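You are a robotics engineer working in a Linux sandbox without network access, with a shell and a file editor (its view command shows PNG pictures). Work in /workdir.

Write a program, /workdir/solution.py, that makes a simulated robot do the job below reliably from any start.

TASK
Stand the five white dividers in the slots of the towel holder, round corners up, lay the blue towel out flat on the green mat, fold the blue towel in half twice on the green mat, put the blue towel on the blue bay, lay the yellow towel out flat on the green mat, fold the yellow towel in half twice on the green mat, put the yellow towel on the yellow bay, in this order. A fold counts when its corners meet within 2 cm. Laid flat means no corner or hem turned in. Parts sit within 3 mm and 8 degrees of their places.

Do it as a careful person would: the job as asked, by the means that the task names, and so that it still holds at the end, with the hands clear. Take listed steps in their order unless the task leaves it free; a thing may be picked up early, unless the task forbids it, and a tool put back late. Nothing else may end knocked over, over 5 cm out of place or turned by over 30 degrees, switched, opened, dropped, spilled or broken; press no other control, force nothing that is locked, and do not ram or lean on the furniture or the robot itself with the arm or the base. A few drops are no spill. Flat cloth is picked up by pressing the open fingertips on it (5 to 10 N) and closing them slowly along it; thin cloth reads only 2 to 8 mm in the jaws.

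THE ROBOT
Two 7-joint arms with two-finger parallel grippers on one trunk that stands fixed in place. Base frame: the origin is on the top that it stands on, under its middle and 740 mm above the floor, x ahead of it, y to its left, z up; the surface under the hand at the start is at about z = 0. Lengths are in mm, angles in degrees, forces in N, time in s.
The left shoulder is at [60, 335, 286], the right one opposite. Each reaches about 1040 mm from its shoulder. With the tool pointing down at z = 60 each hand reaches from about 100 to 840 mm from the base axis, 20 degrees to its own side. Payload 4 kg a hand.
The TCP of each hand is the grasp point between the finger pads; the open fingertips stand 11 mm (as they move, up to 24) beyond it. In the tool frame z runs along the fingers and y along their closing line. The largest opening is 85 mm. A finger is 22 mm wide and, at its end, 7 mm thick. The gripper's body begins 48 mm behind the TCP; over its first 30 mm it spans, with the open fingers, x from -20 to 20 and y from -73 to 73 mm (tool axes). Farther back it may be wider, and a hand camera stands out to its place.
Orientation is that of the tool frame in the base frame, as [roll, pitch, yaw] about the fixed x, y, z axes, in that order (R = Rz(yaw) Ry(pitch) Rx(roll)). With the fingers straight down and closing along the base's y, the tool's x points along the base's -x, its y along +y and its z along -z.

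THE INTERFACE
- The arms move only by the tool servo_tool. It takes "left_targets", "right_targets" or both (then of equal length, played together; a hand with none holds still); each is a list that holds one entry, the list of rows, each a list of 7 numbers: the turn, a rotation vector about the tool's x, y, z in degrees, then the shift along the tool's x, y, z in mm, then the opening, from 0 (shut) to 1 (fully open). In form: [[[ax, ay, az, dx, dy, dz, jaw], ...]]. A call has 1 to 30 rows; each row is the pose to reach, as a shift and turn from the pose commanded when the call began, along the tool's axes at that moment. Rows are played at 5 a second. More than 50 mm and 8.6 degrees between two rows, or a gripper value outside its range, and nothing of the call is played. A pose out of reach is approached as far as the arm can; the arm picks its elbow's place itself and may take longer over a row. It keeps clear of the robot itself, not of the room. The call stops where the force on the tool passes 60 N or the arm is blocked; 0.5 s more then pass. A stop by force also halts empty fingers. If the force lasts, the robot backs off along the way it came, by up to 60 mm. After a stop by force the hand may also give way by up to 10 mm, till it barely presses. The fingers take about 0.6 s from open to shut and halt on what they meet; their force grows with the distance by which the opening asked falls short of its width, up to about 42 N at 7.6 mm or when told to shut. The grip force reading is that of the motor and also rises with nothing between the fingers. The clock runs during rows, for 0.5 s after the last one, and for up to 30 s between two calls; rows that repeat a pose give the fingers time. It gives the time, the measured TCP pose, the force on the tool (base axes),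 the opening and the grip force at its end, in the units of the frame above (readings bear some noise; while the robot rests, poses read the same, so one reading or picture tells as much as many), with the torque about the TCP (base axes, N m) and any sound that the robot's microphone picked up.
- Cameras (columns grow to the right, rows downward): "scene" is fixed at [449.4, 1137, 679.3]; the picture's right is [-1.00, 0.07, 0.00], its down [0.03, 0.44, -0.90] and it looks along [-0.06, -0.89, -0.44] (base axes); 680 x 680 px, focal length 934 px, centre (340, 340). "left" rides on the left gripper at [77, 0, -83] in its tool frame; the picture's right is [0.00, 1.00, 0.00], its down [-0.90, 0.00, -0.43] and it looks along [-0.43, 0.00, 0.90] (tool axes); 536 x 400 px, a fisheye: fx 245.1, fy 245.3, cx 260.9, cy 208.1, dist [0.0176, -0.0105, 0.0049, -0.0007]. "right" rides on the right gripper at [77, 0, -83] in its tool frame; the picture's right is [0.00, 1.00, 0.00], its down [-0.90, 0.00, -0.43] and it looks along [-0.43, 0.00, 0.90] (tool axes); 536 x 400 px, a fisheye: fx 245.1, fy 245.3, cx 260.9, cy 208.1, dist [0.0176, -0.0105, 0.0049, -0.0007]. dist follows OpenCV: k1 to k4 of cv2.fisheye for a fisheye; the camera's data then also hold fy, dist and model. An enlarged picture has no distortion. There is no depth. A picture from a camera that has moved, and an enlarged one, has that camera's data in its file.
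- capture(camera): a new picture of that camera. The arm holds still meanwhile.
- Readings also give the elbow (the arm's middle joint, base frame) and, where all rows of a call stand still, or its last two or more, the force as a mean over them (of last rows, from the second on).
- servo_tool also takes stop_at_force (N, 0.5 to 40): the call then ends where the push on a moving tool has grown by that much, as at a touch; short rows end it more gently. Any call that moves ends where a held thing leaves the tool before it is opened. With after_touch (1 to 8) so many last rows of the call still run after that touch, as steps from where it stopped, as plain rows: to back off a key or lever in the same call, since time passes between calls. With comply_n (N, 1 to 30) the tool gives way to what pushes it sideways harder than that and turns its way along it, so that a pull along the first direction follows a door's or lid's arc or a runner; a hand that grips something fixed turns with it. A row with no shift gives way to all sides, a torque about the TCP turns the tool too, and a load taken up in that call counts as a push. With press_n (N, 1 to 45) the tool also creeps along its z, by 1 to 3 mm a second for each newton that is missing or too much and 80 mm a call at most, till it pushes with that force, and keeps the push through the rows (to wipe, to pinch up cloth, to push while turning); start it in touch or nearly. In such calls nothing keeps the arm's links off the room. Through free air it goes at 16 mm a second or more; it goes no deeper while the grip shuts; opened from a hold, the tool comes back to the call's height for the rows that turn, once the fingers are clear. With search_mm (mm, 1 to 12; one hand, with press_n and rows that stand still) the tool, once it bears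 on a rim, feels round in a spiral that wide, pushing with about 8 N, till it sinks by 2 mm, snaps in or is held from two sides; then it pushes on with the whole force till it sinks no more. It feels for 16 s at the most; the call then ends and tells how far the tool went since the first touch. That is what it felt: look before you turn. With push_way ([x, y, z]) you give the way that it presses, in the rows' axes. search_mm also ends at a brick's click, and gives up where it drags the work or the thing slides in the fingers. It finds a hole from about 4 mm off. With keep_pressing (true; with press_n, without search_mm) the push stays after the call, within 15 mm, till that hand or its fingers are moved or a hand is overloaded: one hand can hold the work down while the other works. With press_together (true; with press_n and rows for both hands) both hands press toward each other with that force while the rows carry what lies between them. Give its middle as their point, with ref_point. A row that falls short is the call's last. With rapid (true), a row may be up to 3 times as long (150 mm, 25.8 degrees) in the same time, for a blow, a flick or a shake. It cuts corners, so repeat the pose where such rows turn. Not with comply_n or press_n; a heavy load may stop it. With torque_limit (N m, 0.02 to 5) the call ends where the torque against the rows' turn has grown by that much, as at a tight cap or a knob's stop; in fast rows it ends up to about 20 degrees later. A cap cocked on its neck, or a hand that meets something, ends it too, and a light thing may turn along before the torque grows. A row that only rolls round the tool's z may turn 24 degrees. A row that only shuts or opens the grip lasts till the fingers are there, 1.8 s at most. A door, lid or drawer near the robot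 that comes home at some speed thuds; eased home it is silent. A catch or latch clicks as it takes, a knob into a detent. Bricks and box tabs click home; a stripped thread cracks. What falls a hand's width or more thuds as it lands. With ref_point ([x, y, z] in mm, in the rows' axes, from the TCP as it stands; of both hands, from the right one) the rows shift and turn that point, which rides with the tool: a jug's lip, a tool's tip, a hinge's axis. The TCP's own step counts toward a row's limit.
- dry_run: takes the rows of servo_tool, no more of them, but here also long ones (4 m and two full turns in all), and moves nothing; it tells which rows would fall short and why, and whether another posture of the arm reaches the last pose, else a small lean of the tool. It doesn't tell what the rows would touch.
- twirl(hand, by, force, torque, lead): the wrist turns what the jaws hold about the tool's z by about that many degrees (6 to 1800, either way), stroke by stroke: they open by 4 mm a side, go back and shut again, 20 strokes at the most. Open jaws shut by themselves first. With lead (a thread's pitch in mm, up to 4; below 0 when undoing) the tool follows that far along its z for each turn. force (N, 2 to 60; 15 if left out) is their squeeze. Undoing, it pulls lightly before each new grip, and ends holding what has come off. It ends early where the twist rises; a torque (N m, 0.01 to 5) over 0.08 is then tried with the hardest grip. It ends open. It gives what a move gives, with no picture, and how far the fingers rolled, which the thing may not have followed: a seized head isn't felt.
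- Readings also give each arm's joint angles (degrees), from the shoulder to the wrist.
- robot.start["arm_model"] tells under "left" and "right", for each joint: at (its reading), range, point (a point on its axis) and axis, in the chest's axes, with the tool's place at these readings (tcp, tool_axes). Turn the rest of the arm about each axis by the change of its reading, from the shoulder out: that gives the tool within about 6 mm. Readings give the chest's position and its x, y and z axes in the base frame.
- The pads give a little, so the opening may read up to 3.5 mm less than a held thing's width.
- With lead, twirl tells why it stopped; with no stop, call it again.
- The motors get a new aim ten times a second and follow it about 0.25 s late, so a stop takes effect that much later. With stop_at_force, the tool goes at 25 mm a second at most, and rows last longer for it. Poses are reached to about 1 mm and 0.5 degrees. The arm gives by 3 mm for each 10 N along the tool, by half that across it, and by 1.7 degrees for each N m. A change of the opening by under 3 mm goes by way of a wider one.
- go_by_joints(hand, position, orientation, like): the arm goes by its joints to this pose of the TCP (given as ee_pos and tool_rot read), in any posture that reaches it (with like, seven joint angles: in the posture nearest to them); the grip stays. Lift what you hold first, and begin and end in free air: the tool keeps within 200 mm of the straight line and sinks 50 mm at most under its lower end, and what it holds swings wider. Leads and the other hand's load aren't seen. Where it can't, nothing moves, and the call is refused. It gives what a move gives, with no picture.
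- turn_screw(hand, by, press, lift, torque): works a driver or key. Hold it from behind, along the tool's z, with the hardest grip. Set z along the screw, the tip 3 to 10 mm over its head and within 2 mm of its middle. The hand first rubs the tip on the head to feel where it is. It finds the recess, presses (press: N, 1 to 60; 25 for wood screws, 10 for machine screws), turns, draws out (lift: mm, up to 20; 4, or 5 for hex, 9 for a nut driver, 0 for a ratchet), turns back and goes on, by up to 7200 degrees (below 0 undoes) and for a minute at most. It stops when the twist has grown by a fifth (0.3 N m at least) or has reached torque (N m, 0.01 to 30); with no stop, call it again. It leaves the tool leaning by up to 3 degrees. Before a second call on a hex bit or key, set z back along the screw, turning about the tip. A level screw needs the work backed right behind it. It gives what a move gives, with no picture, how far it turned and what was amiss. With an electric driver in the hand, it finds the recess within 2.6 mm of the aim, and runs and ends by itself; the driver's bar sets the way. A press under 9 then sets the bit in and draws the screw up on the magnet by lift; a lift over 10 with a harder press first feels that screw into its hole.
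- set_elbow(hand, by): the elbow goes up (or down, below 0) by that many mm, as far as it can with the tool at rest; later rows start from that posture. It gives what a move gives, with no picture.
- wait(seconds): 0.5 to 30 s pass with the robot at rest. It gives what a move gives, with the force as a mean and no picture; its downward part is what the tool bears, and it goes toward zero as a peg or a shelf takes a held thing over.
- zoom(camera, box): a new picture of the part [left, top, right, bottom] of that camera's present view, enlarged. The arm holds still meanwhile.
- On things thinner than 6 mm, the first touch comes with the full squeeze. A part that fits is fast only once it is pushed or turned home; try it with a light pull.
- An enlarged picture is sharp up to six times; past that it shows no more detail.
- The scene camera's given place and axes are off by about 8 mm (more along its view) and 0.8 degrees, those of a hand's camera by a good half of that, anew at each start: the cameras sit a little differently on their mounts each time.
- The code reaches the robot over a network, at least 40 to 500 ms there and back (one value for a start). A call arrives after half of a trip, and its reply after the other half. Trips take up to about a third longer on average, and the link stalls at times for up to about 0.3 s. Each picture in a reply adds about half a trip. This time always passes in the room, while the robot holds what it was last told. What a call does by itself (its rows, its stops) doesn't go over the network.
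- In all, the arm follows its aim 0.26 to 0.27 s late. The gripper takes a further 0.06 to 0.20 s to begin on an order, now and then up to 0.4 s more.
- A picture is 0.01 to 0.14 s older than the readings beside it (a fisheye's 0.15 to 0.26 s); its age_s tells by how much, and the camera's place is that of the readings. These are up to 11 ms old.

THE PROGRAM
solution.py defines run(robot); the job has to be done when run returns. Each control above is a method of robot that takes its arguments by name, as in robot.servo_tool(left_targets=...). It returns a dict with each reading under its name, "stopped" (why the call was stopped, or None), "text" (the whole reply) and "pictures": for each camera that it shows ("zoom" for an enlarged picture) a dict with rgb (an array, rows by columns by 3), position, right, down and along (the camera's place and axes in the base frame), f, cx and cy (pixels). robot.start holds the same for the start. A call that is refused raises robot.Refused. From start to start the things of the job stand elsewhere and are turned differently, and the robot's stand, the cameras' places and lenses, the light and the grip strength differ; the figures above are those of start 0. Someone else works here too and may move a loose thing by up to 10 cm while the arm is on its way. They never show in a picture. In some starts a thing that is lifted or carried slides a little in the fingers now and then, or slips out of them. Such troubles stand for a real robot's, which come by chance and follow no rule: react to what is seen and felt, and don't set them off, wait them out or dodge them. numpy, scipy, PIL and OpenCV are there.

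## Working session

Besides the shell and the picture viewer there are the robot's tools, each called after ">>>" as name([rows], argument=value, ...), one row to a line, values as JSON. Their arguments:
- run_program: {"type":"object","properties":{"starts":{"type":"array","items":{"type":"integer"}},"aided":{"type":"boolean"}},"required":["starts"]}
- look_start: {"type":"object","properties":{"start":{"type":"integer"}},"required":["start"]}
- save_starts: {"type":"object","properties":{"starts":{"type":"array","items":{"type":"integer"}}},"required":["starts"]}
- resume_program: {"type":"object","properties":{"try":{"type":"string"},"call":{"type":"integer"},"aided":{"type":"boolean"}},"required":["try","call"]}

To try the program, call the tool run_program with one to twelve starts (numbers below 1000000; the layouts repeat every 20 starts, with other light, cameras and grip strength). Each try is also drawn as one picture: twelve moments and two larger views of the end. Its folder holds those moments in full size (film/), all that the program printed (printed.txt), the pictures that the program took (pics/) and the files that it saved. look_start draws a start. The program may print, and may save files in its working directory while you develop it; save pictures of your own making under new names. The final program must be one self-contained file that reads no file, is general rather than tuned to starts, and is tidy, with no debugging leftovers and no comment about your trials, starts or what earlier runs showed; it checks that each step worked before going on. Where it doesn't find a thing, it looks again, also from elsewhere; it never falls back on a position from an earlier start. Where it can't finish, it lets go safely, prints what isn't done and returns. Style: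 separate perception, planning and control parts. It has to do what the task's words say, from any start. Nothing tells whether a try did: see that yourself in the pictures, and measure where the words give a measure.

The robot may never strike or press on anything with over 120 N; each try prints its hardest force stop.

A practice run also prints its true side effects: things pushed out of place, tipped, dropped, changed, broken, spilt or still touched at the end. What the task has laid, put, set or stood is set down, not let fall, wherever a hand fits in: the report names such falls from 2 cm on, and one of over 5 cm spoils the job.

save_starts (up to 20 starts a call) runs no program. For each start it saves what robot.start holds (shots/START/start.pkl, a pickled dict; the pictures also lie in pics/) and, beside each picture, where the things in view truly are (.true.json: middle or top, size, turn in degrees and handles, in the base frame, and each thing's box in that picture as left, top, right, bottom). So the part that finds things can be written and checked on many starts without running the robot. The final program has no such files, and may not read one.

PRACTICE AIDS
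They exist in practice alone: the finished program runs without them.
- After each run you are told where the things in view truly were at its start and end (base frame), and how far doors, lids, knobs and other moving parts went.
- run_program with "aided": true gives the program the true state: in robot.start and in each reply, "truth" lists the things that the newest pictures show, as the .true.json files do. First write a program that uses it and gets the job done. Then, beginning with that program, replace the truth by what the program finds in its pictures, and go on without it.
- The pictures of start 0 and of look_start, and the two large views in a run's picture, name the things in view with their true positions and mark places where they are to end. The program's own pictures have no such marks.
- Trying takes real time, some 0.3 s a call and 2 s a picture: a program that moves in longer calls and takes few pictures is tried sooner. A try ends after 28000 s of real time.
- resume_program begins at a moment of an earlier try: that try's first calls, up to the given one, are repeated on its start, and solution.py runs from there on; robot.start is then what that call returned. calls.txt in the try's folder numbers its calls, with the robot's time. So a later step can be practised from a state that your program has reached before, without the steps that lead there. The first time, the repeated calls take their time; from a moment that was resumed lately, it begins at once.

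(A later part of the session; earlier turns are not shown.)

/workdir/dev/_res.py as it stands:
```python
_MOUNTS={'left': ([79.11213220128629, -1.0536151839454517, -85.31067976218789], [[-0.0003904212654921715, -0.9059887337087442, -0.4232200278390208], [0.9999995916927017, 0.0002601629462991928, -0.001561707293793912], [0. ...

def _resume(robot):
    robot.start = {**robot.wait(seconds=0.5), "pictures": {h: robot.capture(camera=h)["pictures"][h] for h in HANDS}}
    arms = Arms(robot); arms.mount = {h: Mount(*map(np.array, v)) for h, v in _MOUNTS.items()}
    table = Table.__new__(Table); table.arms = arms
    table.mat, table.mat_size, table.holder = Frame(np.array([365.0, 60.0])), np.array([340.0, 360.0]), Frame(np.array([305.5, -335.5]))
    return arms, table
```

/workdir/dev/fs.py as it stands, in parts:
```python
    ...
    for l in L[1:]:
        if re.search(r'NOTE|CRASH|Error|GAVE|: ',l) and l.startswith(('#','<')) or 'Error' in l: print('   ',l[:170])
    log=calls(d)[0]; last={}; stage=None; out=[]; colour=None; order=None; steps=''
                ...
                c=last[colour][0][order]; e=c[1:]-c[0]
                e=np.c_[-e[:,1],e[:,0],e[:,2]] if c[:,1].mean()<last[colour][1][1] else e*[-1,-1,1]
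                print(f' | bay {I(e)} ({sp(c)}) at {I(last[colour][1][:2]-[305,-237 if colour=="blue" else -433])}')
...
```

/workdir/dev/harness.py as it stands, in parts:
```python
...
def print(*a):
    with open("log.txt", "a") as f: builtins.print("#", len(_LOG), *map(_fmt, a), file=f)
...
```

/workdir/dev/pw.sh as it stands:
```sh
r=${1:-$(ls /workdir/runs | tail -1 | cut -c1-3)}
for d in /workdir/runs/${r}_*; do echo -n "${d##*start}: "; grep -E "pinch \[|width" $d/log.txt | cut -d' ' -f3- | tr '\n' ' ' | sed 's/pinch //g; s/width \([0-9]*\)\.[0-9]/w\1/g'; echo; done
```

>>> run_program(starts=[0,1,2,5,6,7,8,9,10,11,12,19], aided=true)

```text
start 0: the program ran to its end; ended at 1028 s after 483 calls; force stops 0; side effects: none; picture: runs/045_start0/film.png
truly, at the start (base frame, mm): white divider middle [599.0, -442.0, 44.0], turned 18.0 degrees; white divider middle [586.0, -402.0, 44.0], turned 18.0 degrees; white divider middle [573.0, -362.0, 44.0], turned 18.0 degrees; white divider middle [560.0, -322.0, 44.0], turned 18.0 degrees; white divider middle [547.0, -282.0, 44.0], turned 18.0 degrees; blue towel middle [281.0, 348.0, 23.0], its own corners [[221.0, 386.0, 3.0], [297.0, 330.0, 4.0], [364.0, 234.0, 12.0], [226.0, 411.0, 38.0]], 27% lying open; green mat top [365.0, 60.0, 0.0], turned -90.0 degrees; blue bay top [305.0, -237.0, 12.0], turned -90.0 degrees; yellow towel middle [481.0, 348.0, 23.0], its own corners [[421.0, 386.0, 3.0], [497.0, 330.0, 4.0], [566.0, 236.0, 12.0], [426.0, 409.0, 37.0]], 27% lying open; yellow bay top [305.0, -433.0, 12.0], turned -90.0 degrees; divider stand middle [573.0, -362.0, 9.0], turned 18.0 degrees; wooden towel holder middle [315.0, -335.0, 13.0], turned -90.0 degrees
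truly, at the end (base frame, mm): white divider middle [312.0, -531.0, 50.0], turned 0.0 degrees; white divider middle [408.0, -433.0, 50.0], turned 90.0 degrees; white divider middle [312.0, -336.0, 50.0], turned 0.0 degrees; white divider middle [409.0, -242.0, 55.0], turned 90.0 degrees; white divider middle [547.0, -282.0, 44.0], turned 18.0 degrees; blue towel middle [293.0, -231.0, 25.0], its own corners [[231.0, -168.0, 21.0], [221.0, -172.0, 17.0], [222.0, -188.0, 37.0], [227.0, -165.0, 28.0]], 27% lying open; green mat top [365.0, 60.0, 0.0], turned -90.0 degrees; blue bay top [306.0, -238.0, 12.0], turned -90.0 degrees; yellow towel middle [297.0, -432.0, 24.0], its own corners [[214.0, -383.0, 15.0], [223.0, -373.0, 25.0], [233.0, -364.0, 31.0], [222.0, -395.0, 36.0]], 28% lying open; yellow bay top [305.0, -433.0, 12.0], turned -90.0 degrees; divider stand middle [573.0, -362.0, 9.0], turned 18.0 degrees; wooden towel holder middle [316.0, -336.0, 13.0], turned -90.0 degrees

start 1: the program ran to its end; ended at 835 s after 350 calls; force stops 0; side effects: none; picture: runs/045_start1/film.png
truly, at the start (base frame, mm): white divider middle [578.0, -422.0, 44.0], turned -9.0 degrees; white divider middle [584.0, -380.0, 44.0], turned -9.0 degrees; white divider middle [591.0, -339.0, 44.0], turned -9.0 degrees; white divider middle [598.0, -297.0, 44.0], turned -9.0 degrees; white divider middle [605.0, -256.0, 44.0], turned -9.0 degrees; blue towel middle [281.0, 348.0, 23.0], its own corners [[221.0, 386.0, 3.0], [297.0, 330.0, 4.0], [364.0, 234.0, 12.0], [226.0, 411.0, 38.0]], 27% lying open; green mat top [365.0, 60.0, 0.0], turned -90.0 degrees; blue bay top [305.0, -237.0, 12.0], turned -90.0 degrees; yellow towel middle [481.0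, 348.0, 23.0], its own corners [[421.0, 386.0, 3.0], [497.0, 330.0, 4.0], [566.0, 236.0, 12.0], [426.0, 409.0, 37.0]], 27% lying open; yellow bay top [305.0, -433.0, 12.0], turned -90.0 degrees; wooden towel holder middle [315.0, -335.0, 13.0], turned -90.0 degrees; divider stand middle [591.0, -339.0, 9.0], turned -9.0 degrees
truly, at the end (base frame, mm): white divider middle [311.0, -532.0, 50.0], turned 0.0 degrees; white divider middle [408.0, -433.0, 50.0], turned 90.0 degrees; white divider middle [312.0, -336.0, 50.0], turned 0.0 degrees; white divider middle [408.0, -240.0, 50.0], turned 90.0 degrees; white divider middle [311.0, -141.0, 50.0], turned 0.0 degrees; blue towel middle [292.0, -235.0, 25.0], its own corners [[214.0, -183.0, 20.0], [220.0, -175.0, 21.0], [221.0, -194.0, 33.0], [217.0, -186.0, 15.0]], 26% lying open; green mat top [365.0, 60.0, 0.0], turned -90.0 degrees; blue bay top [305.0, -239.0, 12.0], turned -90.0 degrees; yellow towel middle [295.0, -430.0, 26.0], its own corners [[231.0, -377.0, 21.0], [225.0, -367.0, 16.0], [218.0, -392.0, 34.0], [227.0, -369.0, 24.0]], 26% lying open; yellow bay top [305.0, -434.0, 12.0], turned -90.0 degrees; divider stand middle [591.0, -339.0, 9.0], turned -9.0 degrees; wooden towel holder middle [315.0, -337.0, 13.0], turned -90.0 degrees

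start 2: the program ran to its end; ended at 685 s after 335 calls; force stops 0; side effects: none; picture: runs/045_start2/film.png
truly, at the start (base frame, mm): white divider middle [542.0, -426.0, 44.0], turned -4.0 degrees; white divider middle [545.0, -384.0, 44.0], turned -4.0 degrees; white divider middle [548.0, -342.0, 44.0], turned -4.0 degrees; white divider middle [551.0, -300.0, 44.0], turned -4.0 degrees; white divider middle [553.0, -258.0, 44.0], turned -4.0 degrees; blue towel middle [281.0, 348.0, 23.0], its own corners [[221.0, 386.0, 3.0], [297.0, 330.0, 4.0], [364.0, 234.0, 12.0], [226.0, 411.0, 38.0]], 27% lying open; green mat top [365.0, 60.0, 0.0], turned -90.0 degrees; blue bay top [305.0, -237.0, 12.0], turned -90.0 degrees; yellow towel middle [481.0, 348.0, 23.0], its own corners [[421.0, 386.0, 3.0], [497.0, 330.0, 4.0], [566.0, 236.0, 12.0], [426.0, 409.0, 37.0]], 27% lying open; yellow bay top [305.0, -433.0, 12.0], turned -90.0 degrees; divider stand middle [548.0, -342.0, 9.0], turned -4.0 degrees; wooden towel holder middle [315.0, -335.0, 13.0], turned -90.0 degrees
truly, at the end (base frame, mm): white divider middle [310.0, -532.0, 50.0], turned 0.0 degrees; white divider middle [407.0, -435.0, 50.0], turned 90.0 degrees; white divider middle [310.0, -336.0, 50.0], turned 0.0 degrees; white divider middle [408.0, -240.0, 50.0], turned 90.0 degrees; white divider middle [312.0, -142.0, 50.0], turned 0.0 degrees; blue towel middle [292.0, -236.0, 24.0], its own corners [[222.0, -176.0, 19.0], [213.0, -188.0, 15.0], [223.0, -192.0, 39.0], [222.0, -173.0, 24.0]], 27% lying open; green mat top [365.0, 60.0, 0.0], turned -90.0 degrees; blue bay top [305.0, -239.0, 12.0], turned -90.0 degrees; yellow towel middle [295.0, -434.0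, 25.0], its own corners [[228.0, -378.0, 20.0], [215.0, -383.0, 17.0], [225.0, -387.0, 37.0], [229.0, -368.0, 24.0]], 27% lying open; yellow bay top [304.0, -434.0, 12.0], turned -90.0 degrees; divider stand middle [548.0, -342.0, 9.0], turned -4.0 degrees; wooden towel holder middle [314.0, -336.0, 13.0], turned -90.0 degrees

start 5: the program ran to its end; ended at 697 s after 334 calls; force stops 0; side effects: none; picture: runs/045_start5/film.png
truly, at the start (base frame, mm): white divider middle [565.0, -410.0, 44.0], turned -21.0 degrees; white divider middle [580.0, -370.0, 44.0], turned -21.0 degrees; white divider middle [595.0, -331.0, 44.0], turned -21.0 degrees; white divider middle [610.0, -292.0, 44.0], turned -21.0 degrees; white divider middle [624.0, -253.0, 44.0], turned -21.0 degrees; blue towel middle [281.0, 348.0, 23.0], its own corners [[221.0, 386.0, 3.0], [297.0, 330.0, 4.0], [364.0, 234.0, 12.0], [226.0, 411.0, 38.0]], 27% lying open; green mat top [365.0, 60.0, 0.0], turned -90.0 degrees; blue bay top [305.0, -237.0, 12.0], turned -90.0 degrees; yellow towel middle [481.0, 348.0, 23.0], its own corners [[421.0, 386.0, 3.0], [497.0, 330.0, 4.0], [566.0, 236.0, 12.0], [426.0, 409.0, 37.0]], 27% lying open; yellow bay top [305.0, -433.0, 12.0], turned -90.0 degrees; divider stand middle [595.0, -331.0, 9.0], turned -21.0 degrees; wooden towel holder middle [315.0, -335.0, 13.0], turned -90.0 degrees
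truly, at the end (base frame, mm): white divider middle [312.0, -530.0, 50.0], turned -1.0 degrees; white divider middle [409.0, -434.0, 50.0], turned 90.0 degrees; white divider middle [312.0, -335.0, 50.0], turned 0.0 degrees; white divider middle [410.0, -238.0, 50.0], turned 90.0 degrees; white divider middle [313.0, -140.0, 50.0], turned 0.0 degrees; blue towel middle [299.0, -230.0, 25.0], its own corners [[226.0, -176.0, 15.0], [225.0, -190.0, 36.0], [225.0, -172.0, 27.0], [224.0, -174.0, 20.0]], 26% lying open; green mat top [365.0, 60.0, 0.0], turned -90.0 degrees; blue bay top [307.0, -238.0, 12.0], turned -90.0 degrees; yellow towel middle [290.0, -426.0, 24.0], its own corners [[214.0, -375.0, 19.0], [206.0, -382.0, 16.0], [214.0, -393.0, 36.0], [216.0, -370.0, 24.0]], 26% lying open; yellow bay top [306.0, -433.0, 12.0], turned -90.0 degrees; wooden towel holder middle [316.0, -335.0, 13.0], turned -90.0 degrees; divider stand middle [595.0, -331.0, 9.0], turned -21.0 degrees

start 6: the program ran to its end; ended at 693 s after 336 calls; force stops 0; side effects: none; picture: runs/045_start6/film.png
truly, at the start (base frame, mm): white divider middle [557.0, -441.0, 44.0], turned -6.0 degrees; white divider middle [561.0, -399.0, 44.0], turned -6.0 degrees; white divider middle [566.0, -358.0, 44.0], turned -6.0 degrees; white divider middle [570.0, -316.0, 44.0], turned -6.0 degrees; white divider middle [575.0, -274.0, 44.0], turned -6.0 degrees; blue towel middle [281.0, 348.0, 23.0], its own corners [[221.0, 386.0, 3.0], [297.0, 330.0, 4.0], [364.0, 234.0, 12.0], [226.0, 411.0, 38.0]], 27% lying open; green mat top [365.0, 60.0, 0.0], turned -90.0 degrees; blue bay top [305.0, -237.0, 12.0], turned -90.0 degrees; yellow towel middle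 [481.0, 348.0, 23.0], its own corners [[421.0, 386.0, 3.0], [497.0, 330.0, 4.0], [566.0, 236.0, 12.0], [426.0, 409.0, 37.0]], 27% lying open; yellow bay top [305.0, -433.0, 12.0], turned -90.0 degrees; wooden towel holder middle [315.0, -335.0, 13.0], turned -90.0 degrees; divider stand middle [566.0, -358.0, 9.0], turned -6.0 degrees
truly, at the end (base frame, mm): white divider middle [311.0, -530.0, 50.0], turned 0.0 degrees; white divider middle [408.0, -433.0, 50.0], turned 90.0 degrees; white divider middle [311.0, -335.0, 50.0], turned 0.0 degrees; white divider middle [408.0, -237.0, 50.0], turned 90.0 degrees; white divider middle [312.0, -140.0, 50.0], turned 0.0 degrees; blue towel middle [293.0, -227.0, 25.0], its own corners [[224.0, -172.0, 21.0], [222.0, -170.0, 15.0], [216.0, -192.0, 35.0], [225.0, -164.0, 25.0]], 27% lying open; green mat top [365.0, 60.0, 0.0], turned -90.0 degrees; blue bay top [305.0, -238.0, 12.0], turned -90.0 degrees; yellow towel middle [295.0, -428.0, 25.0], its own corners [[230.0, -368.0, 20.0], [217.0, -378.0, 17.0], [221.0, -387.0, 37.0], [225.0, -363.0, 24.0]], 27% lying open; yellow bay top [305.0, -433.0, 12.0], turned -90.0 degrees; divider stand middle [566.0, -358.0, 9.0], turned -6.0 degrees; wooden towel holder middle [315.0, -335.0, 13.0], turned -90.0 degrees

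start 7: the program ran to its end; ended at 1037 s after 428 calls; force stops 0; side effects: none; picture: runs/045_start7/film.png
truly, at the start (base frame, mm): white divider middle [558.0, -388.0, 44.0], turned -11.0 degrees; white divider middle [566.0, -346.0, 44.0], turned -11.0 degrees; white divider middle [574.0, -305.0, 44.0], turned -11.0 degrees; white divider middle [582.0, -264.0, 44.0], turned -11.0 degrees; white divider middle [590.0, -223.0, 44.0], turned -11.0 degrees; blue towel middle [281.0, 348.0, 23.0], its own corners [[221.0, 386.0, 3.0], [297.0, 330.0, 4.0], [364.0, 234.0, 12.0], [226.0, 411.0, 38.0]], 27% lying open; green mat top [365.0, 60.0, 0.0], turned -90.0 degrees; blue bay top [305.0, -237.0, 12.0], turned -90.0 degrees; yellow towel middle [481.0, 348.0, 23.0], its own corners [[421.0, 386.0, 3.0], [497.0, 330.0, 4.0], [566.0, 236.0, 12.0], [426.0, 409.0, 37.0]], 27% lying open; yellow bay top [305.0, -433.0, 12.0], turned -90.0 degrees; divider stand middle [574.0, -305.0, 9.0], turned -11.0 degrees; wooden towel holder middle [315.0, -335.0, 13.0], turned -90.0 degrees
truly, at the end (base frame, mm): white divider middle [312.0, -530.0, 50.0], turned 0.0 degrees; white divider middle [408.0, -431.0, 50.0], turned 90.0 degrees; white divider middle [311.0, -334.0, 50.0], turned 0.0 degrees; white divider middle [407.0, -236.0, 50.0], turned 90.0 degrees; white divider middle [310.0, -139.0, 50.0], turned 0.0 degrees; blue towel middle [294.0, -230.0, 25.0], its own corners [[231.0, -171.0, 21.0], [216.0, -178.0, 16.0], [217.0, -192.0, 32.0], [225.0, -169.0, 29.0]], 26% lying open; green mat top [365.0, 60.0, 0.0], turned -90.0 degrees; blue bay top [304.0, -237.0, 12.0], turned -90.0 degrees; yellow towel middle [379.0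, 64.0, 3.0], its own corners [[242.0, -72.0, 7.0], [512.0, -67.0, 18.0], [517.0, 197.0, 3.0], [246.0, 203.0, 3.0]], 100% lying open; yellow bay top [305.0, -432.0, 12.0], turned -90.0 degrees; divider stand middle [574.0, -305.0, 9.0], turned -11.0 degrees; wooden towel holder middle [315.0, -334.0, 13.0], turned -90.0 degrees

start 8: the program ran to its end; ended at 689 s after 327 calls; force stops 0; side effects: none; picture: runs/045_start8/film.png
truly, at the start (base frame, mm): white divider middle [612.0, -402.0, 44.0], turned 11.0 degrees; white divider middle [604.0, -361.0, 44.0], turned 11.0 degrees; white divider middle [596.0, -320.0, 44.0], turned 11.0 degrees; white divider middle [588.0, -279.0, 44.0], turned 11.0 degrees; white divider middle [580.0, -238.0, 44.0], turned 11.0 degrees; blue towel middle [281.0, 348.0, 23.0], its own corners [[221.0, 386.0, 3.0], [297.0, 330.0, 4.0], [364.0, 234.0, 12.0], [226.0, 411.0, 38.0]], 27% lying open; green mat top [365.0, 60.0, 0.0], turned -90.0 degrees; blue bay top [305.0, -237.0, 12.0], turned -90.0 degrees; yellow towel middle [481.0, 348.0, 23.0], its own corners [[421.0, 386.0, 3.0], [497.0, 330.0, 4.0], [566.0, 236.0, 12.0], [426.0, 409.0, 37.0]], 27% lying open; yellow bay top [305.0, -433.0, 12.0], turned -90.0 degrees; divider stand middle [596.0, -320.0, 9.0], turned 11.0 degrees; wooden towel holder middle [315.0, -335.0, 13.0], turned -90.0 degrees
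truly, at the end (base frame, mm): white divider middle [312.0, -530.0, 50.0], turned 0.0 degrees; white divider middle [408.0, -432.0, 50.0], turned 90.0 degrees; white divider middle [310.0, -335.0, 50.0], turned 0.0 degrees; white divider middle [408.0, -238.0, 50.0], turned 90.0 degrees; white divider middle [311.0, -140.0, 50.0], turned 0.0 degrees; blue towel middle [298.0, -230.0, 24.0], its own corners [[214.0, -186.0, 15.0], [221.0, -178.0, 25.0], [224.0, -175.0, 32.0], [222.0, -195.0, 37.0]], 27% lying open; green mat top [365.0, 60.0, 0.0], turned -90.0 degrees; blue bay top [305.0, -238.0, 12.0], turned -90.0 degrees; yellow towel middle [302.0, -430.0, 23.0], its own corners [[214.0, -396.0, 15.0], [238.0, -386.0, 33.0], [230.0, -370.0, 22.0], [219.0, -373.0, 19.0]], 29% lying open; yellow bay top [305.0, -433.0, 12.0], turned -90.0 degrees; wooden towel holder middle [315.0, -335.0, 13.0], turned -90.0 degrees; divider stand middle [596.0, -320.0, 9.0], turned 11.0 degrees

start 9: the program ran to its end; ended at 661 s after 327 calls; force stops 0; side effects: none; picture: runs/045_start9/film.png
truly, at the start (base frame, mm): white divider middle [580.0, -417.0, 44.0], turned 13.0 degrees; white divider middle [571.0, -376.0, 44.0], turned 13.0 degrees; white divider middle [562.0, -335.0, 44.0], turned 13.0 degrees; white divider middle [553.0, -294.0, 44.0], turned 13.0 degrees; white divider middle [544.0, -253.0, 44.0], turned 13.0 degrees; blue towel middle [281.0, 348.0, 23.0], its own corners [[221.0, 386.0, 3.0], [297.0, 330.0, 4.0], [364.0, 234.0, 12.0], [226.0, 411.0, 38.0]], 27% lying open; green mat top [365.0, 60.0, 0.0], turned -90.0 degrees; blue bay top [305.0, -237.0, 12.0], turned -90.0 degrees; yellow towel middle [481.0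, 348.0, 23.0], its own corners [[421.0, 386.0, 3.0], [497.0, 330.0, 4.0], [566.0, 236.0, 12.0], [426.0, 409.0, 37.0]], 27% lying open; yellow bay top [305.0, -433.0, 12.0], turned -90.0 degrees; divider stand middle [562.0, -335.0, 9.0], turned 13.0 degrees; wooden towel holder middle [315.0, -335.0, 13.0], turned -90.0 degrees
truly, at the end (base frame, mm): white divider middle [309.0, -530.0, 50.0], turned 0.0 degrees; white divider middle [407.0, -434.0, 50.0], turned 90.0 degrees; white divider middle [310.0, -335.0, 50.0], turned 0.0 degrees; white divider middle [408.0, -239.0, 50.0], turned 90.0 degrees; white divider middle [312.0, -140.0, 50.0], turned 0.0 degrees; blue towel middle [300.0, -231.0, 25.0], its own corners [[236.0, -166.0, 19.0], [225.0, -175.0, 18.0], [234.0, -182.0, 43.0], [232.0, -169.0, 27.0]], 26% lying open; green mat top [365.0, 60.0, 0.0], turned -90.0 degrees; blue bay top [305.0, -238.0, 12.0], turned -90.0 degrees; yellow towel middle [299.0, -434.0, 26.0], its own corners [[230.0, -380.0, 23.0], [224.0, -378.0, 17.0], [230.0, -385.0, 40.0], [234.0, -365.0, 31.0]], 27% lying open; yellow bay top [304.0, -433.0, 12.0], turned -90.0 degrees; divider stand middle [562.0, -335.0, 9.0], turned 13.0 degrees; wooden towel holder middle [315.0, -335.0, 13.0], turned -90.0 degrees

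start 10: the program ran to its end; ended at 804 s after 344 calls; force stops 0; side effects: none; picture: runs/045_start10/film.png
truly, at the start (base frame, mm): white divider middle [570.0, -441.0, 44.0], turned 3.0 degrees; white divider middle [567.0, -399.0, 44.0], turned 3.0 degrees; white divider middle [565.0, -357.0, 44.0], turned 3.0 degrees; white divider middle [562.0, -315.0, 44.0], turned 3.0 degrees; white divider middle [560.0, -273.0, 44.0], turned 3.0 degrees; blue towel middle [281.0, 348.0, 23.0], its own corners [[221.0, 386.0, 3.0], [297.0, 330.0, 4.0], [364.0, 234.0, 12.0], [226.0, 411.0, 38.0]], 27% lying open; green mat top [365.0, 60.0, 0.0], turned -90.0 degrees; blue bay top [305.0, -237.0, 12.0], turned -90.0 degrees; yellow towel middle [481.0, 348.0, 23.0], its own corners [[421.0, 386.0, 3.0], [497.0, 330.0, 4.0], [566.0, 236.0, 12.0], [426.0, 409.0, 37.0]], 27% lying open; yellow bay top [305.0, -433.0, 12.0], turned -90.0 degrees; wooden towel holder middle [315.0, -335.0, 13.0], turned -90.0 degrees; divider stand middle [565.0, -357.0, 9.0], turned 3.0 degrees
truly, at the end (base frame, mm): white divider middle [311.0, -531.0, 50.0], turned 0.0 degrees; white divider middle [411.0, -434.0, 50.0], turned 90.0 degrees; white divider middle [310.0, -336.0, 50.0], turned 0.0 degrees; white divider middle [408.0, -239.0, 50.0], turned 90.0 degrees; white divider middle [312.0, -140.0, 50.0], turned 0.0 degrees; blue towel middle [302.0, -231.0, 25.0], its own corners [[230.0, -176.0, 22.0], [226.0, -182.0, 15.0], [229.0, -191.0, 37.0], [231.0, -174.0, 31.0]], 26% lying open; green mat top [365.0, 60.0, 0.0], turned -90.0 degrees; blue bay top [305.0, -238.0, 12.0], turned -90.0 degrees; yellow towel middle [295.0, -426.0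, 27.0], its own corners [[221.0, -374.0, 15.0], [228.0, -386.0, 45.0], [225.0, -369.0, 33.0], [225.0, -365.0, 27.0]], 28% lying open; yellow bay top [305.0, -433.0, 12.0], turned -90.0 degrees; divider stand middle [565.0, -357.0, 9.0], turned 3.0 degrees; wooden towel holder middle [315.0, -336.0, 13.0], turned -90.0 degrees

start 11: the program ran to its end; ended at 687 s after 331 calls; force stops 0; side effects: none; picture: runs/045_start11/film.png
truly, at the start (base frame, mm): white divider middle [594.0, -413.0, 44.0], turned 6.0 degrees; white divider middle [589.0, -371.0, 44.0], turned 6.0 degrees; white divider middle [585.0, -329.0, 44.0], turned 6.0 degrees; white divider middle [580.0, -288.0, 44.0], turned 6.0 degrees; white divider middle [576.0, -246.0, 44.0], turned 6.0 degrees; blue towel middle [281.0, 348.0, 23.0], its own corners [[221.0, 386.0, 3.0], [297.0, 330.0, 4.0], [364.0, 234.0, 12.0], [226.0, 411.0, 38.0]], 27% lying open; green mat top [365.0, 60.0, 0.0], turned -90.0 degrees; blue bay top [305.0, -237.0, 12.0], turned -90.0 degrees; yellow towel middle [481.0, 348.0, 23.0], its own corners [[421.0, 386.0, 3.0], [497.0, 330.0, 4.0], [566.0, 236.0, 12.0], [426.0, 409.0, 37.0]], 27% lying open; yellow bay top [305.0, -433.0, 12.0], turned -90.0 degrees; wooden towel holder middle [315.0, -335.0, 13.0], turned -90.0 degrees; divider stand middle [585.0, -329.0, 9.0], turned 6.0 degrees
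truly, at the end (base frame, mm): white divider middle [312.0, -530.0, 50.0], turned 0.0 degrees; white divider middle [408.0, -432.0, 50.0], turned 90.0 degrees; white divider middle [312.0, -335.0, 50.0], turned 0.0 degrees; white divider middle [408.0, -237.0, 50.0], turned 90.0 degrees; white divider middle [310.0, -139.0, 50.0], turned 0.0 degrees; blue towel middle [299.0, -231.0, 26.0], its own corners [[231.0, -179.0, 21.0], [224.0, -173.0, 16.0], [227.0, -192.0, 40.0], [229.0, -173.0, 26.0]], 26% lying open; green mat top [365.0, 60.0, 0.0], turned -90.0 degrees; blue bay top [305.0, -237.0, 12.0], turned -90.0 degrees; yellow towel middle [299.0, -427.0, 24.0], its own corners [[229.0, -370.0, 21.0], [222.0, -373.0, 15.0], [228.0, -384.0, 37.0], [231.0, -364.0, 30.0]], 26% lying open; yellow bay top [305.0, -432.0, 12.0], turned -90.0 degrees; divider stand middle [585.0, -329.0, 9.0], turned 6.0 degrees; wooden towel holder middle [315.0, -335.0, 13.0], turned -90.0 degrees

start 12: the program ran to its end; ended at 711 s after 331 calls; force stops 0; side effects: none; picture: runs/045_start12/film.png
truly, at the start (base frame, mm): white divider middle [632.0, -395.0, 44.0], turned 26.0 degrees; white divider middle [613.0, -358.0, 44.0], turned 26.0 degrees; white divider middle [594.0, -320.0, 44.0], turned 26.0 degrees; white divider middle [576.0, -283.0, 44.0], turned 26.0 degrees; white divider middle [557.0, -245.0, 44.0], turned 26.0 degrees; blue towel middle [281.0, 348.0, 23.0], its own corners [[221.0, 386.0, 3.0], [297.0, 330.0, 4.0], [364.0, 234.0, 12.0], [226.0, 411.0, 38.0]], 27% lying open; green mat top [365.0, 60.0, 0.0], turned -90.0 degrees; blue bay top [305.0, -237.0, 12.0], turned -90.0 degrees; yellow towel middle [481.0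, 348.0, 23.0], its own corners [[421.0, 386.0, 3.0], [497.0, 330.0, 4.0], [566.0, 236.0, 12.0], [426.0, 409.0, 37.0]], 27% lying open; yellow bay top [305.0, -433.0, 12.0], turned -90.0 degrees; divider stand middle [594.0, -320.0, 9.0], turned 26.0 degrees; wooden towel holder middle [315.0, -335.0, 13.0], turned -90.0 degrees
truly, at the end (base frame, mm): white divider middle [313.0, -531.0, 50.0], turned 0.0 degrees; white divider middle [410.0, -432.0, 50.0], turned 90.0 degrees; white divider middle [313.0, -336.0, 50.0], turned 0.0 degrees; white divider middle [409.0, -239.0, 50.0], turned 90.0 degrees; white divider middle [312.0, -141.0, 50.0], turned 0.0 degrees; blue towel middle [306.0, -235.0, 26.0], its own corners [[241.0, -172.0, 21.0], [246.0, -171.0, 15.0], [233.0, -187.0, 39.0], [227.0, -184.0, 23.0]], 27% lying open; green mat top [365.0, 60.0, 0.0], turned -90.0 degrees; blue bay top [306.0, -238.0, 12.0], turned -90.0 degrees; yellow towel middle [303.0, -432.0, 27.0], its own corners [[230.0, -382.0, 21.0], [226.0, -377.0, 15.0], [235.0, -381.0, 39.0], [233.0, -375.0, 24.0]], 25% lying open; yellow bay top [306.0, -433.0, 12.0], turned -90.0 degrees; divider stand middle [594.0, -320.0, 9.0], turned 26.0 degrees; wooden towel holder middle [316.0, -336.0, 13.0], turned -90.0 degrees

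start 19: the program ran to its end; ended at 1160 s after 692 calls; force stops 0; side effects: none; picture: runs/045_start19/film.png
truly, at the start (base frame, mm): white divider middle [547.0, -416.0, 44.0], turned -20.0 degrees; white divider middle [561.0, -376.0, 44.0], turned -20.0 degrees; white divider middle [576.0, -337.0, 44.0], turned -20.0 degrees; white divider middle [591.0, -298.0, 44.0], turned -20.0 degrees; white divider middle [605.0, -258.0, 44.0], turned -20.0 degrees; blue towel middle [281.0, 348.0, 23.0], its own corners [[221.0, 386.0, 3.0], [297.0, 330.0, 4.0], [364.0, 234.0, 12.0], [226.0, 411.0, 38.0]], 27% lying open; green mat top [365.0, 60.0, 0.0], turned -90.0 degrees; blue bay top [305.0, -237.0, 12.0], turned -90.0 degrees; yellow towel middle [481.0, 348.0, 23.0], its own corners [[421.0, 386.0, 3.0], [497.0, 330.0, 4.0], [566.0, 236.0, 12.0], [426.0, 409.0, 37.0]], 27% lying open; yellow bay top [305.0, -433.0, 12.0], turned -90.0 degrees; divider stand middle [576.0, -337.0, 9.0], turned -20.0 degrees; wooden towel holder middle [315.0, -335.0, 13.0], turned -90.0 degrees
truly, at the end (base frame, mm): white divider middle [311.0, -530.0, 50.0], turned 0.0 degrees; white divider middle [408.0, -432.0, 50.0], turned 90.0 degrees; white divider middle [311.0, -335.0, 50.0], turned 0.0 degrees; white divider middle [598.0, -276.0, 42.0], turned -20.0 degrees; white divider middle [607.0, -253.0, 43.0], turned -20.0 degrees; blue towel middle [300.0, -234.0, 23.0], its own corners [[216.0, -187.0, 15.0], [232.0, -192.0, 33.0], [231.0, -171.0, 25.0], [223.0, -177.0, 19.0]], 28% lying open; green mat top [365.0, 60.0, 0.0], turned -90.0 degrees; blue bay top [305.0, -237.0, 12.0], turned -90.0 degrees; yellow towel middle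 [299.0, -428.0, 24.0], its own corners [[228.0, -371.0, 20.0], [220.0, -377.0, 17.0], [228.0, -386.0, 38.0], [228.0, -366.0, 25.0]], 27% lying open; yellow bay top [305.0, -432.0, 12.0], turned -90.0 degrees; divider stand middle [576.0, -337.0, 9.0], turned -20.0 degrees; wooden towel holder middle [315.0, -335.0, 13.0], turned -90.0 degrees
```

```bash
cd /workdir; python3 - <<'E'
import sys; sys.path.insert(0,'dev'); from ed import *
sub('dev/fs.py',"e=np.c_[-e[:,1],e[:,0],e[:,2]] if c[:,1].mean()<last[colour][1][1] else e*[-1,-1,1]","e=np.c_[-e[:,1],e[:,0],e[:,2]] if c[:,1].mean()<last[colour][1][1] else e*[-1,-1,1]",
"print('   ',l[:170])","print('   ',l[:120]) if 'divider' not in l or 'GAVE' in l else 0")
E
python3 dev/fs.py - | cut -c1-150; sh dev/pw.sh | sed 's/\[[0-9.]* [0-9.]*\]//g; s/w[0-9]*//g; s/  */ /g'
```

```text
== 0 {'ROUNDS': 12, 'STACK_PINCH': (4, 66, 7, 15)}
    # 293 GAVE UP a divider could not be stood in its slot
  b fll #348 z 7,3,4,3 | half -4,-4,8 4,-12,12 | #365 -2,-4,5 -6,-16,13 -4,1,27 (17) | bay -10,-4,4 -6,-7,11 -1,16,20 (24) at -12,6
  y ffl #451 z 12,3,12,3 | half -2,3,14 -5,-10,7 | #468 2,0,10 -6,-15,13 3,4,19 (21) | bay -9,-10,10 -19,-19,16 -8,12,21 (33) at -8,1
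== 1 {'ROUNDS': 12, 'STACK_PINCH': (4, 66, 7, 15)}
  b fll #232 z 16,4,3,17 | half 5,-4,7 0,-11,8 | #250 4,-4,5 -2,-10,7 4,4,18 (15) | bay 3,-3,5 -3,-11,6 -4,8,18 (19) at -13,2
  y fll #319 z 9,5,4,3 | half 0,1,5 -5,-9,22 | #337 -1,1,5 -4,-15,9 3,6,25 (22) | bay -6,10,5 -2,2,8 7,25,18 (26) at -10,3
== 2 {'ROUNDS': 12, 'STACK_PINCH': (4, 66, 7, 15)}
  b fl #228 z 17,3,3,3 | half 2,-1,8 0,-15,15 | #246 3,0,6 3,-8,10 3,4,25 (12) | bay -9,-12,4 -9,-15,9 -10,4,24 (19) at -13,1
  y fl #303 z 16,5,4,3 | half 2,2,6 -1,-12,15 | #321 2,1,6 0,-13,7 3,1,26 (14) | bay -13,-5,3 -14,-15,7 -10,4,20 (21) at -10,-1
== 5 {'ROUNDS': 12, 'STACK_PINCH': (4, 66, 7, 15)}
  b fl #227 z 10,16,3,17 | half 3,-1,6 10,-12,6 | #245 4,0,5 -1,-5,8 -5,7,18 (13) | bay 2,-2,5 1,-4,12 1,14,21 (18) at -6,7
  y fl #303 z 17,4,4,3 | half 1,1,6 -1,-11,15 | #320 0,1,6 -3,-10,8 1,6,23 (16) | bay -8,-7,3 -10,-12,8 -8,11,20 (23) at -15,7
== 6 {'ROUNDS': 12, 'STACK_PINCH': (4, 66, 7, 15)}
  b fll #230 z 8,4,3,3 | half 0,1,8 -3,-17,24 | #248 2,1,5 -3,-9,6 0,7,31 (16) | bay -2,2,6 -3,-6,10 6,22,20 (29) at -12,10
  y fl #304 z 17,8,5,3 | half 0,-2,6 0,-11,14 | #323 -1,-3,5 0,-10,9 1,7,24 (17) | bay -13,-10,3 -8,-15,7 -4,9,20 (24) at -10,5
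== 7 {'ROUNDS': 12, 'STACK_PINCH': (4, 66, 7, 15)}
    # 426 GAVE UP the yellow towel could not be finished
  b fl #216 z 14,5,12,3 | half -5,-6,2 0,-16,6 | #234 -6,-6,2 -9,-15,12 -5,-2,18 (17) | bay -15,-7,5 -9,-9,13 -1,14,16 (25) at -11,7
== 8 {'ROUNDS': 12}
  b fl #221 z 17,3,8,3 | half 3,5,15 3,-7,6 | #238 8,-1,9 5,-9,16 4,3,20 (12) | bay -7,-8,10 -10,-11,17 -8,9,22 (20) at -7,7
  y fl #296 z 11,3,3,17 | half 4,-4,20 16,-15,10 | #313 9,-8,9 1,-13,10 -9,-2,18 (19) | bay -5,-23,4 -16,-26,7 -24,-10,18 (31) at -3,3
== 9 {'ROUNDS': 12}
  b fl #220 z 12,3,3,3 | half -7,-6,6 -3,-17,18 | #238 -8,-7,0 -10,-8,6 -12,-4,24 (13) | bay -11,-9,1 -7,-6,9 -9,7,25 (16) at -5,6
  y fl #295 z 14,3,14,3 | half 0,1,6 -3,-12,6 | #314 -1,2,5 -8,-16,12 -2,1,23 (19) | bay -6,2,6 -10,-13,14 -6,7,23 (20) at -6,-1
== 10 {'ROUNDS': 12}
  b fl #236 z 14,6,10,3 | half -3,-3,5 0,-14,10 | #253 -4,-7,2 -6,-13,12 -4,0,24 (14) | bay -4,-6,7 -5,-8,16 -3,9,22 (17) at -3,6
  y fl #313 z 9,3,3,18 | half -5,0,16 17,-15,7 | #330 1,-4,8 -8,-10,7 -18,-1,15 (19) | bay -4,-9,12 -4,-5,18 -7,12,30 (21) at -10,7
== 11 {'ROUNDS': 12}
  b fl #224 z 17,4,5,3 | half 5,1,6 -3,-2,14 | #242 2,2,6 -2,-12,9 3,7,23 (20) | bay -7,6,5 -5,0,10 -3,19,24 (19) at -6,6
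  y fl #298 z 12,5,8,3 | half -4,-6,5 1,-10,10 | #316 -3,-6,4 -5,-14,13 -4,1,25 (15) | bay -7,-3,6 -9,-9,15 -6,11,22 (20) at -6,6
== 12 {'ROUNDS': 12}
  b fl #225 z 10,3,6,3 | half -7,1,3 2,-19,11 | #244 -9,-4,3 3,-1,10 -2,-1,27 (12) | bay 5,1,6 19,13,8 13,16,24 (23) at 1,2
  y fl #300 z 12,4,3,3 | half -6,-1,10 -6,-17,23 | #317 -4,-2,6 -6,-11,10 -7,-6,26 (13) | bay -4,5,6 -7,-2,9 -9,4,24 (10) at -2,1
== 19 {'ROUNDS': 12}
    # 136 NOTE fill/_take [stopped in row 6 (right hand): the held thing left the tool; the commanded pose is now the measur
    # 538 GAVE UP a divider could not be stood in its slot
  b fl #582 z 9,15,3,18 | half 6,1,5 9,-15,7 | #601 6,0,5 -1,-6,6 -2,8,19 (14) | bay -7,-10,4 -15,-16,10 -16,5,18 (22) at -5,3
  y fl #661 z 19,3,3,3 | half 1,-1,8 -5,-14,21 | #679 2,0,6 -4,-11,6 0,2,24 (14) | bay -8,-6,3 -8,-11,8 -8,9,21 (20) at -6,5
0: [3.2] [4.9] [8.1] [13.8] [3.1] [8.1] [4.8] [6.8] [8.9] [13.0] 
1: [3.2] [7.3] [12.3] [16.0] [4.0] [6.1] [9.8] [14.2] 
10: [3.5] [6.6] [8.4] [15.9] [3.6] [3.4] [9.7] [14.4] 
11: [3.4] [4.9] [8.8] [15.2] [3.2] [4.7] [7.6] [13.9] 
12: [2.9] [7.3] [8.3] [11.1] [2.9] [5.8] [7.6] [13.7] 
19: [4.2] [4.6] [10.1] [13.8] [2.7] [3.2] [7.0] [13.7] 
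2: [3.4] [6.5] [6.8] [14.4] [2.9] [6.4] [6.7] [13.9] 
5: [3.4] [5.0] [11.4] [15.7] [3.1] [3.8] [11.2] [15.0] 
6: [4.5] [6.6] [12.0] [16.6] [3.2] [5.4] [8.9] [14.6] 
7: [4.9] [4.8] [8.4] [14.4] [3.1] [7.0] [6.1] [5.0] [4.3] [5.3] 
8: [5.0] [6.0] [11.3] [16.4] [4.1] [5.6] [8.8] [15.9] 
9: [2.8] [8.1] [7.0] [13.6] [2.9] [5.3] [6.8] [13.1] 
```

```bash
cd /workdir && python3 dev/v.py pics 045:12:244,317,330 045:6:248,323,335 500 3 2>&1 | tail -2; python3 dev/v.py calls 045 12 325 331 | cut -c1-150; sed -n 1,200p dev/v.py | grep -n "def \|argv" | head -20
```

```text
6 tiles
325 servo finish/_put_away  r 14 [ 292.2 -410.6   67.7] F [-0.6 -0.4  0.7] o 11.9
326 servo finish/_put_away  r 13 [ 239.  -413.5   70.8] F [ 0.4 -0.2 -0.6] o 50.5
327 servo finish/_put_away/look_from/travel  r 17 [ 253.4 -434.9  226.1] F [ 0.8 -0.7  0.8] o 85.0
328 wait finish/_put_away/look_from/look 
329 zoom finish/_put_away/look_from/look {'camera': 'right'}
330 go_by rest/travel/_untwist {'hand': 'right', 'position': [253.3, -434.9, 226.0], 'orientation': [-179.79999999999998, -12.7, -2.5444437451708134e-
331 servo rest/travel  r 9 [ 461.9 -384.   269.9] F [-0.2 -0.1 -0.1] o 85.0
4:def folder(run, start):
8:def calls(d):
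11:def picture(d, n):
17:def tile(d, n, size, mark=True):
33:def sheet(ims, cols, out='/workdir/pics/sheet.jpg'):
38:    a = sys.argv[1:]
```

View /workdir/pics/sheet.jpg

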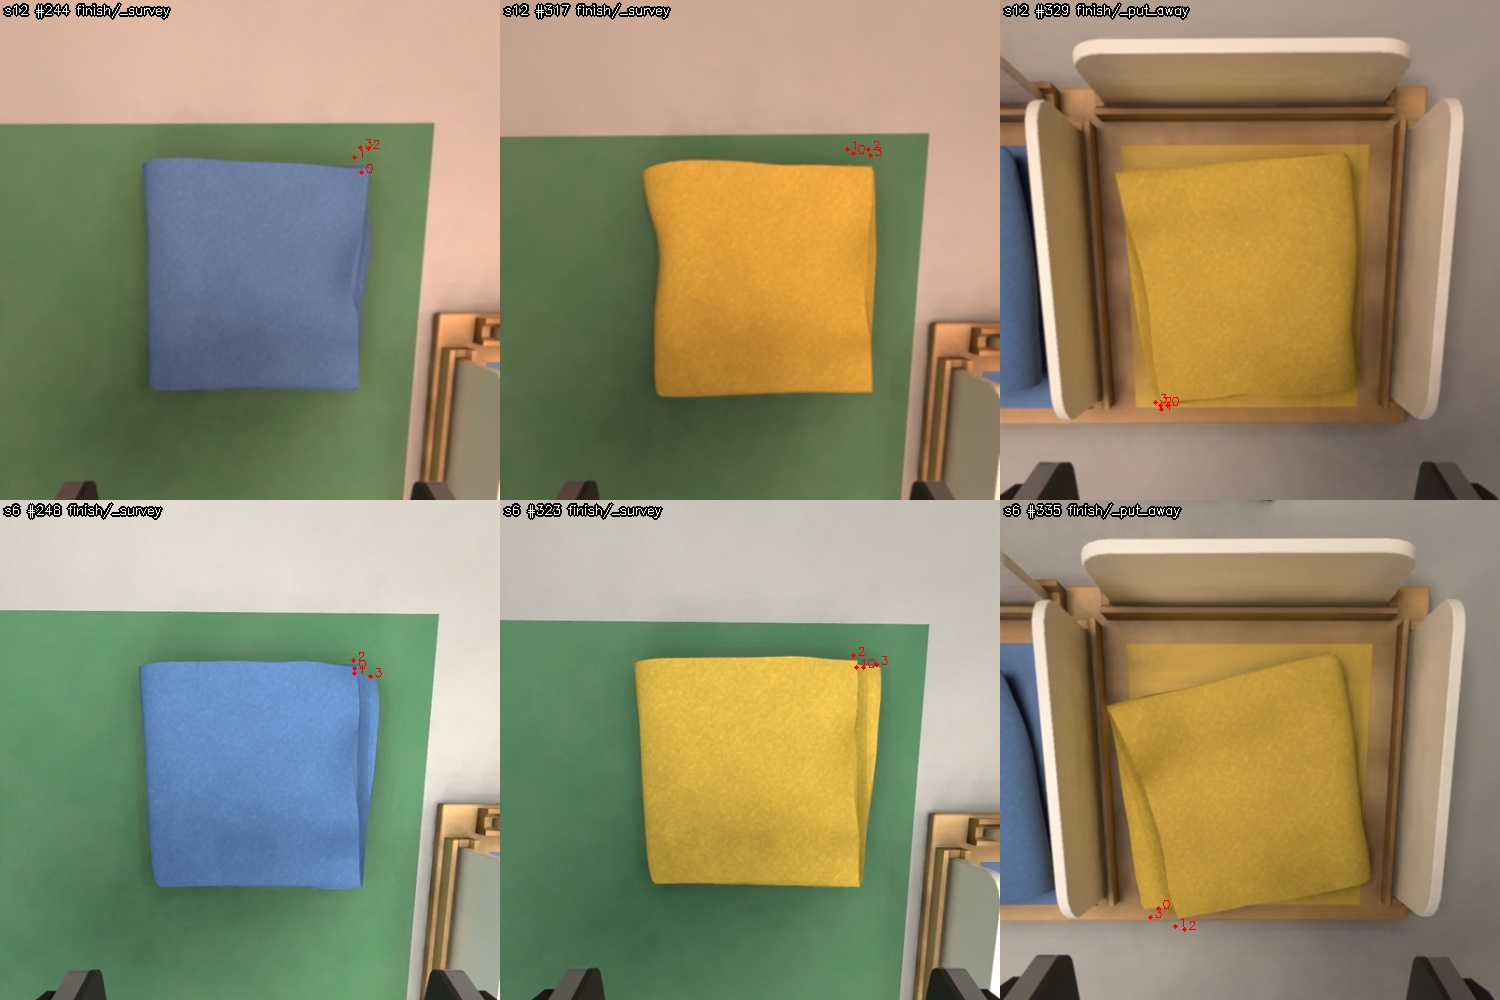

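```bash
cd /workdir && cat dev/util.py dev/mk_res.py dev/x_fold2.py | cut -c1-220
```

```text
def _corners(colour):
    for c in _LOG[::-1]:
        for t in c[3].get("truth") or []:
            if t["name"] == colour + " towel": return np.array(t["own_corners"]), np.array(t["centre"]), t["lies_open"]
def _i(a): return str(np.round(a).astype(int).tolist()).replace(" ", "")
def _spread(c): return int(max(length(a - b) for a in c[:, :2] for b in c[:, :2])), int(max(length(a - b) for a in c for b in c))
def _peek(arms, hand, point, spread):
    arms.reading = arms.robot.wait(seconds=0.5)
    q, lens, mount = arms.pose(hand), arms.lens[hand], arms.mount[hand]
    d = unit(np.asarray(point) - q[XYZ] - tool_axes(q) @ mount.place) @ (tool_axes(q) @ mount.axes)
    off = np.arctan2(length(d[:2]), d[2])
    middle = [lens["cx"], lens["cy"]] + lens["f"] * off * unit(d[:2])
    size = np.array([536, 400]); half = min(lens["f"] * np.radians(spread), 200)
    middle = np.clip(middle, half, size - half)
    arms.robot.zoom(camera=hand, box=[int(round(e)) for e in (*(middle - half), *(middle + half))])
def _side(arms, hand, point, yaw, spread=22, z=75, back=70):
    arms.travel({hand: pose(np.array(point[:2]) - back * way(yaw), z, yaw, OPEN, 38 * way(yaw))}, height=130.0)
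    _peek(arms, hand, point, spread)
def _rel(colour, turned=False):
    c, m, _ = _corners(colour); d = c - c[1]
    if turned: d = np.c_[-d[:, 1], d[:, 0], d[:, 2]] if STACK_WAY == 90 else d * [-1, -1, 1]
    return _i(d[[0, 3, 2]]), _spread(c), "z1", int(c[1, 2])
def _set(var): globals().update({k: Pinch(*v) if k.endswith("PINCH") else v for k, v in var.items()})
"""mk_res.py RUN START -> dev/_res.py : scaffold for resumed experiments"""
import sys; sys.path.insert(0,'/workdir/dev')
from off import *
r=Run(sys.argv[1],sys.argv[2])
m={h:(v.place.tolist(),v.axes.tolist()) for h,v in r.arms.mount.items()}
open('/workdir/dev/_res.py','w').write(f"_MOUNTS={m!r}\n"+'''
def _resume(robot):
    robot.start = {**robot.wait(seconds=0.5), "pictures": {h: robot.capture(camera=h)["pictures"][h] for h in HANDS}}
    arms = Arms(robot); arms.mount = {h: Mount(*map(np.array, v)) for h, v in _MOUNTS.items()}
    table = Table.__new__(Table); table.arms = arms
    table.mat, table.mat_size, table.holder = Frame(np.array([365.0, 60.0])), np.array([340.0, 360.0]), Frame(np.array([305.5, -335.5]))
    return arms, table
''')
def _custom_run(robot):
    _set(V)
    arms, table = _resume(robot)
    towel = Towel(arms, table, "blue"); towel.folds = 1; towel.place = np.array([449.0, 64.0])
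    cloth = towel._survey()
    if V.get("side"):
        _side(arms, "left", [470, 195, 10], 290, z=90); _side(arms, "left", [490, -60, 10], 330)
    towel._fold_again(cloth); towel.folds = 2
    cloth = towel._survey(); print("quarter", *_rel("blue"))
    if V.get("side"): _side(arms, "left", [490, 20, 10], 240, 26)
    towel._put_away(cloth); print("bay", *_rel("blue", True), _i(_corners("blue")[1]))
```

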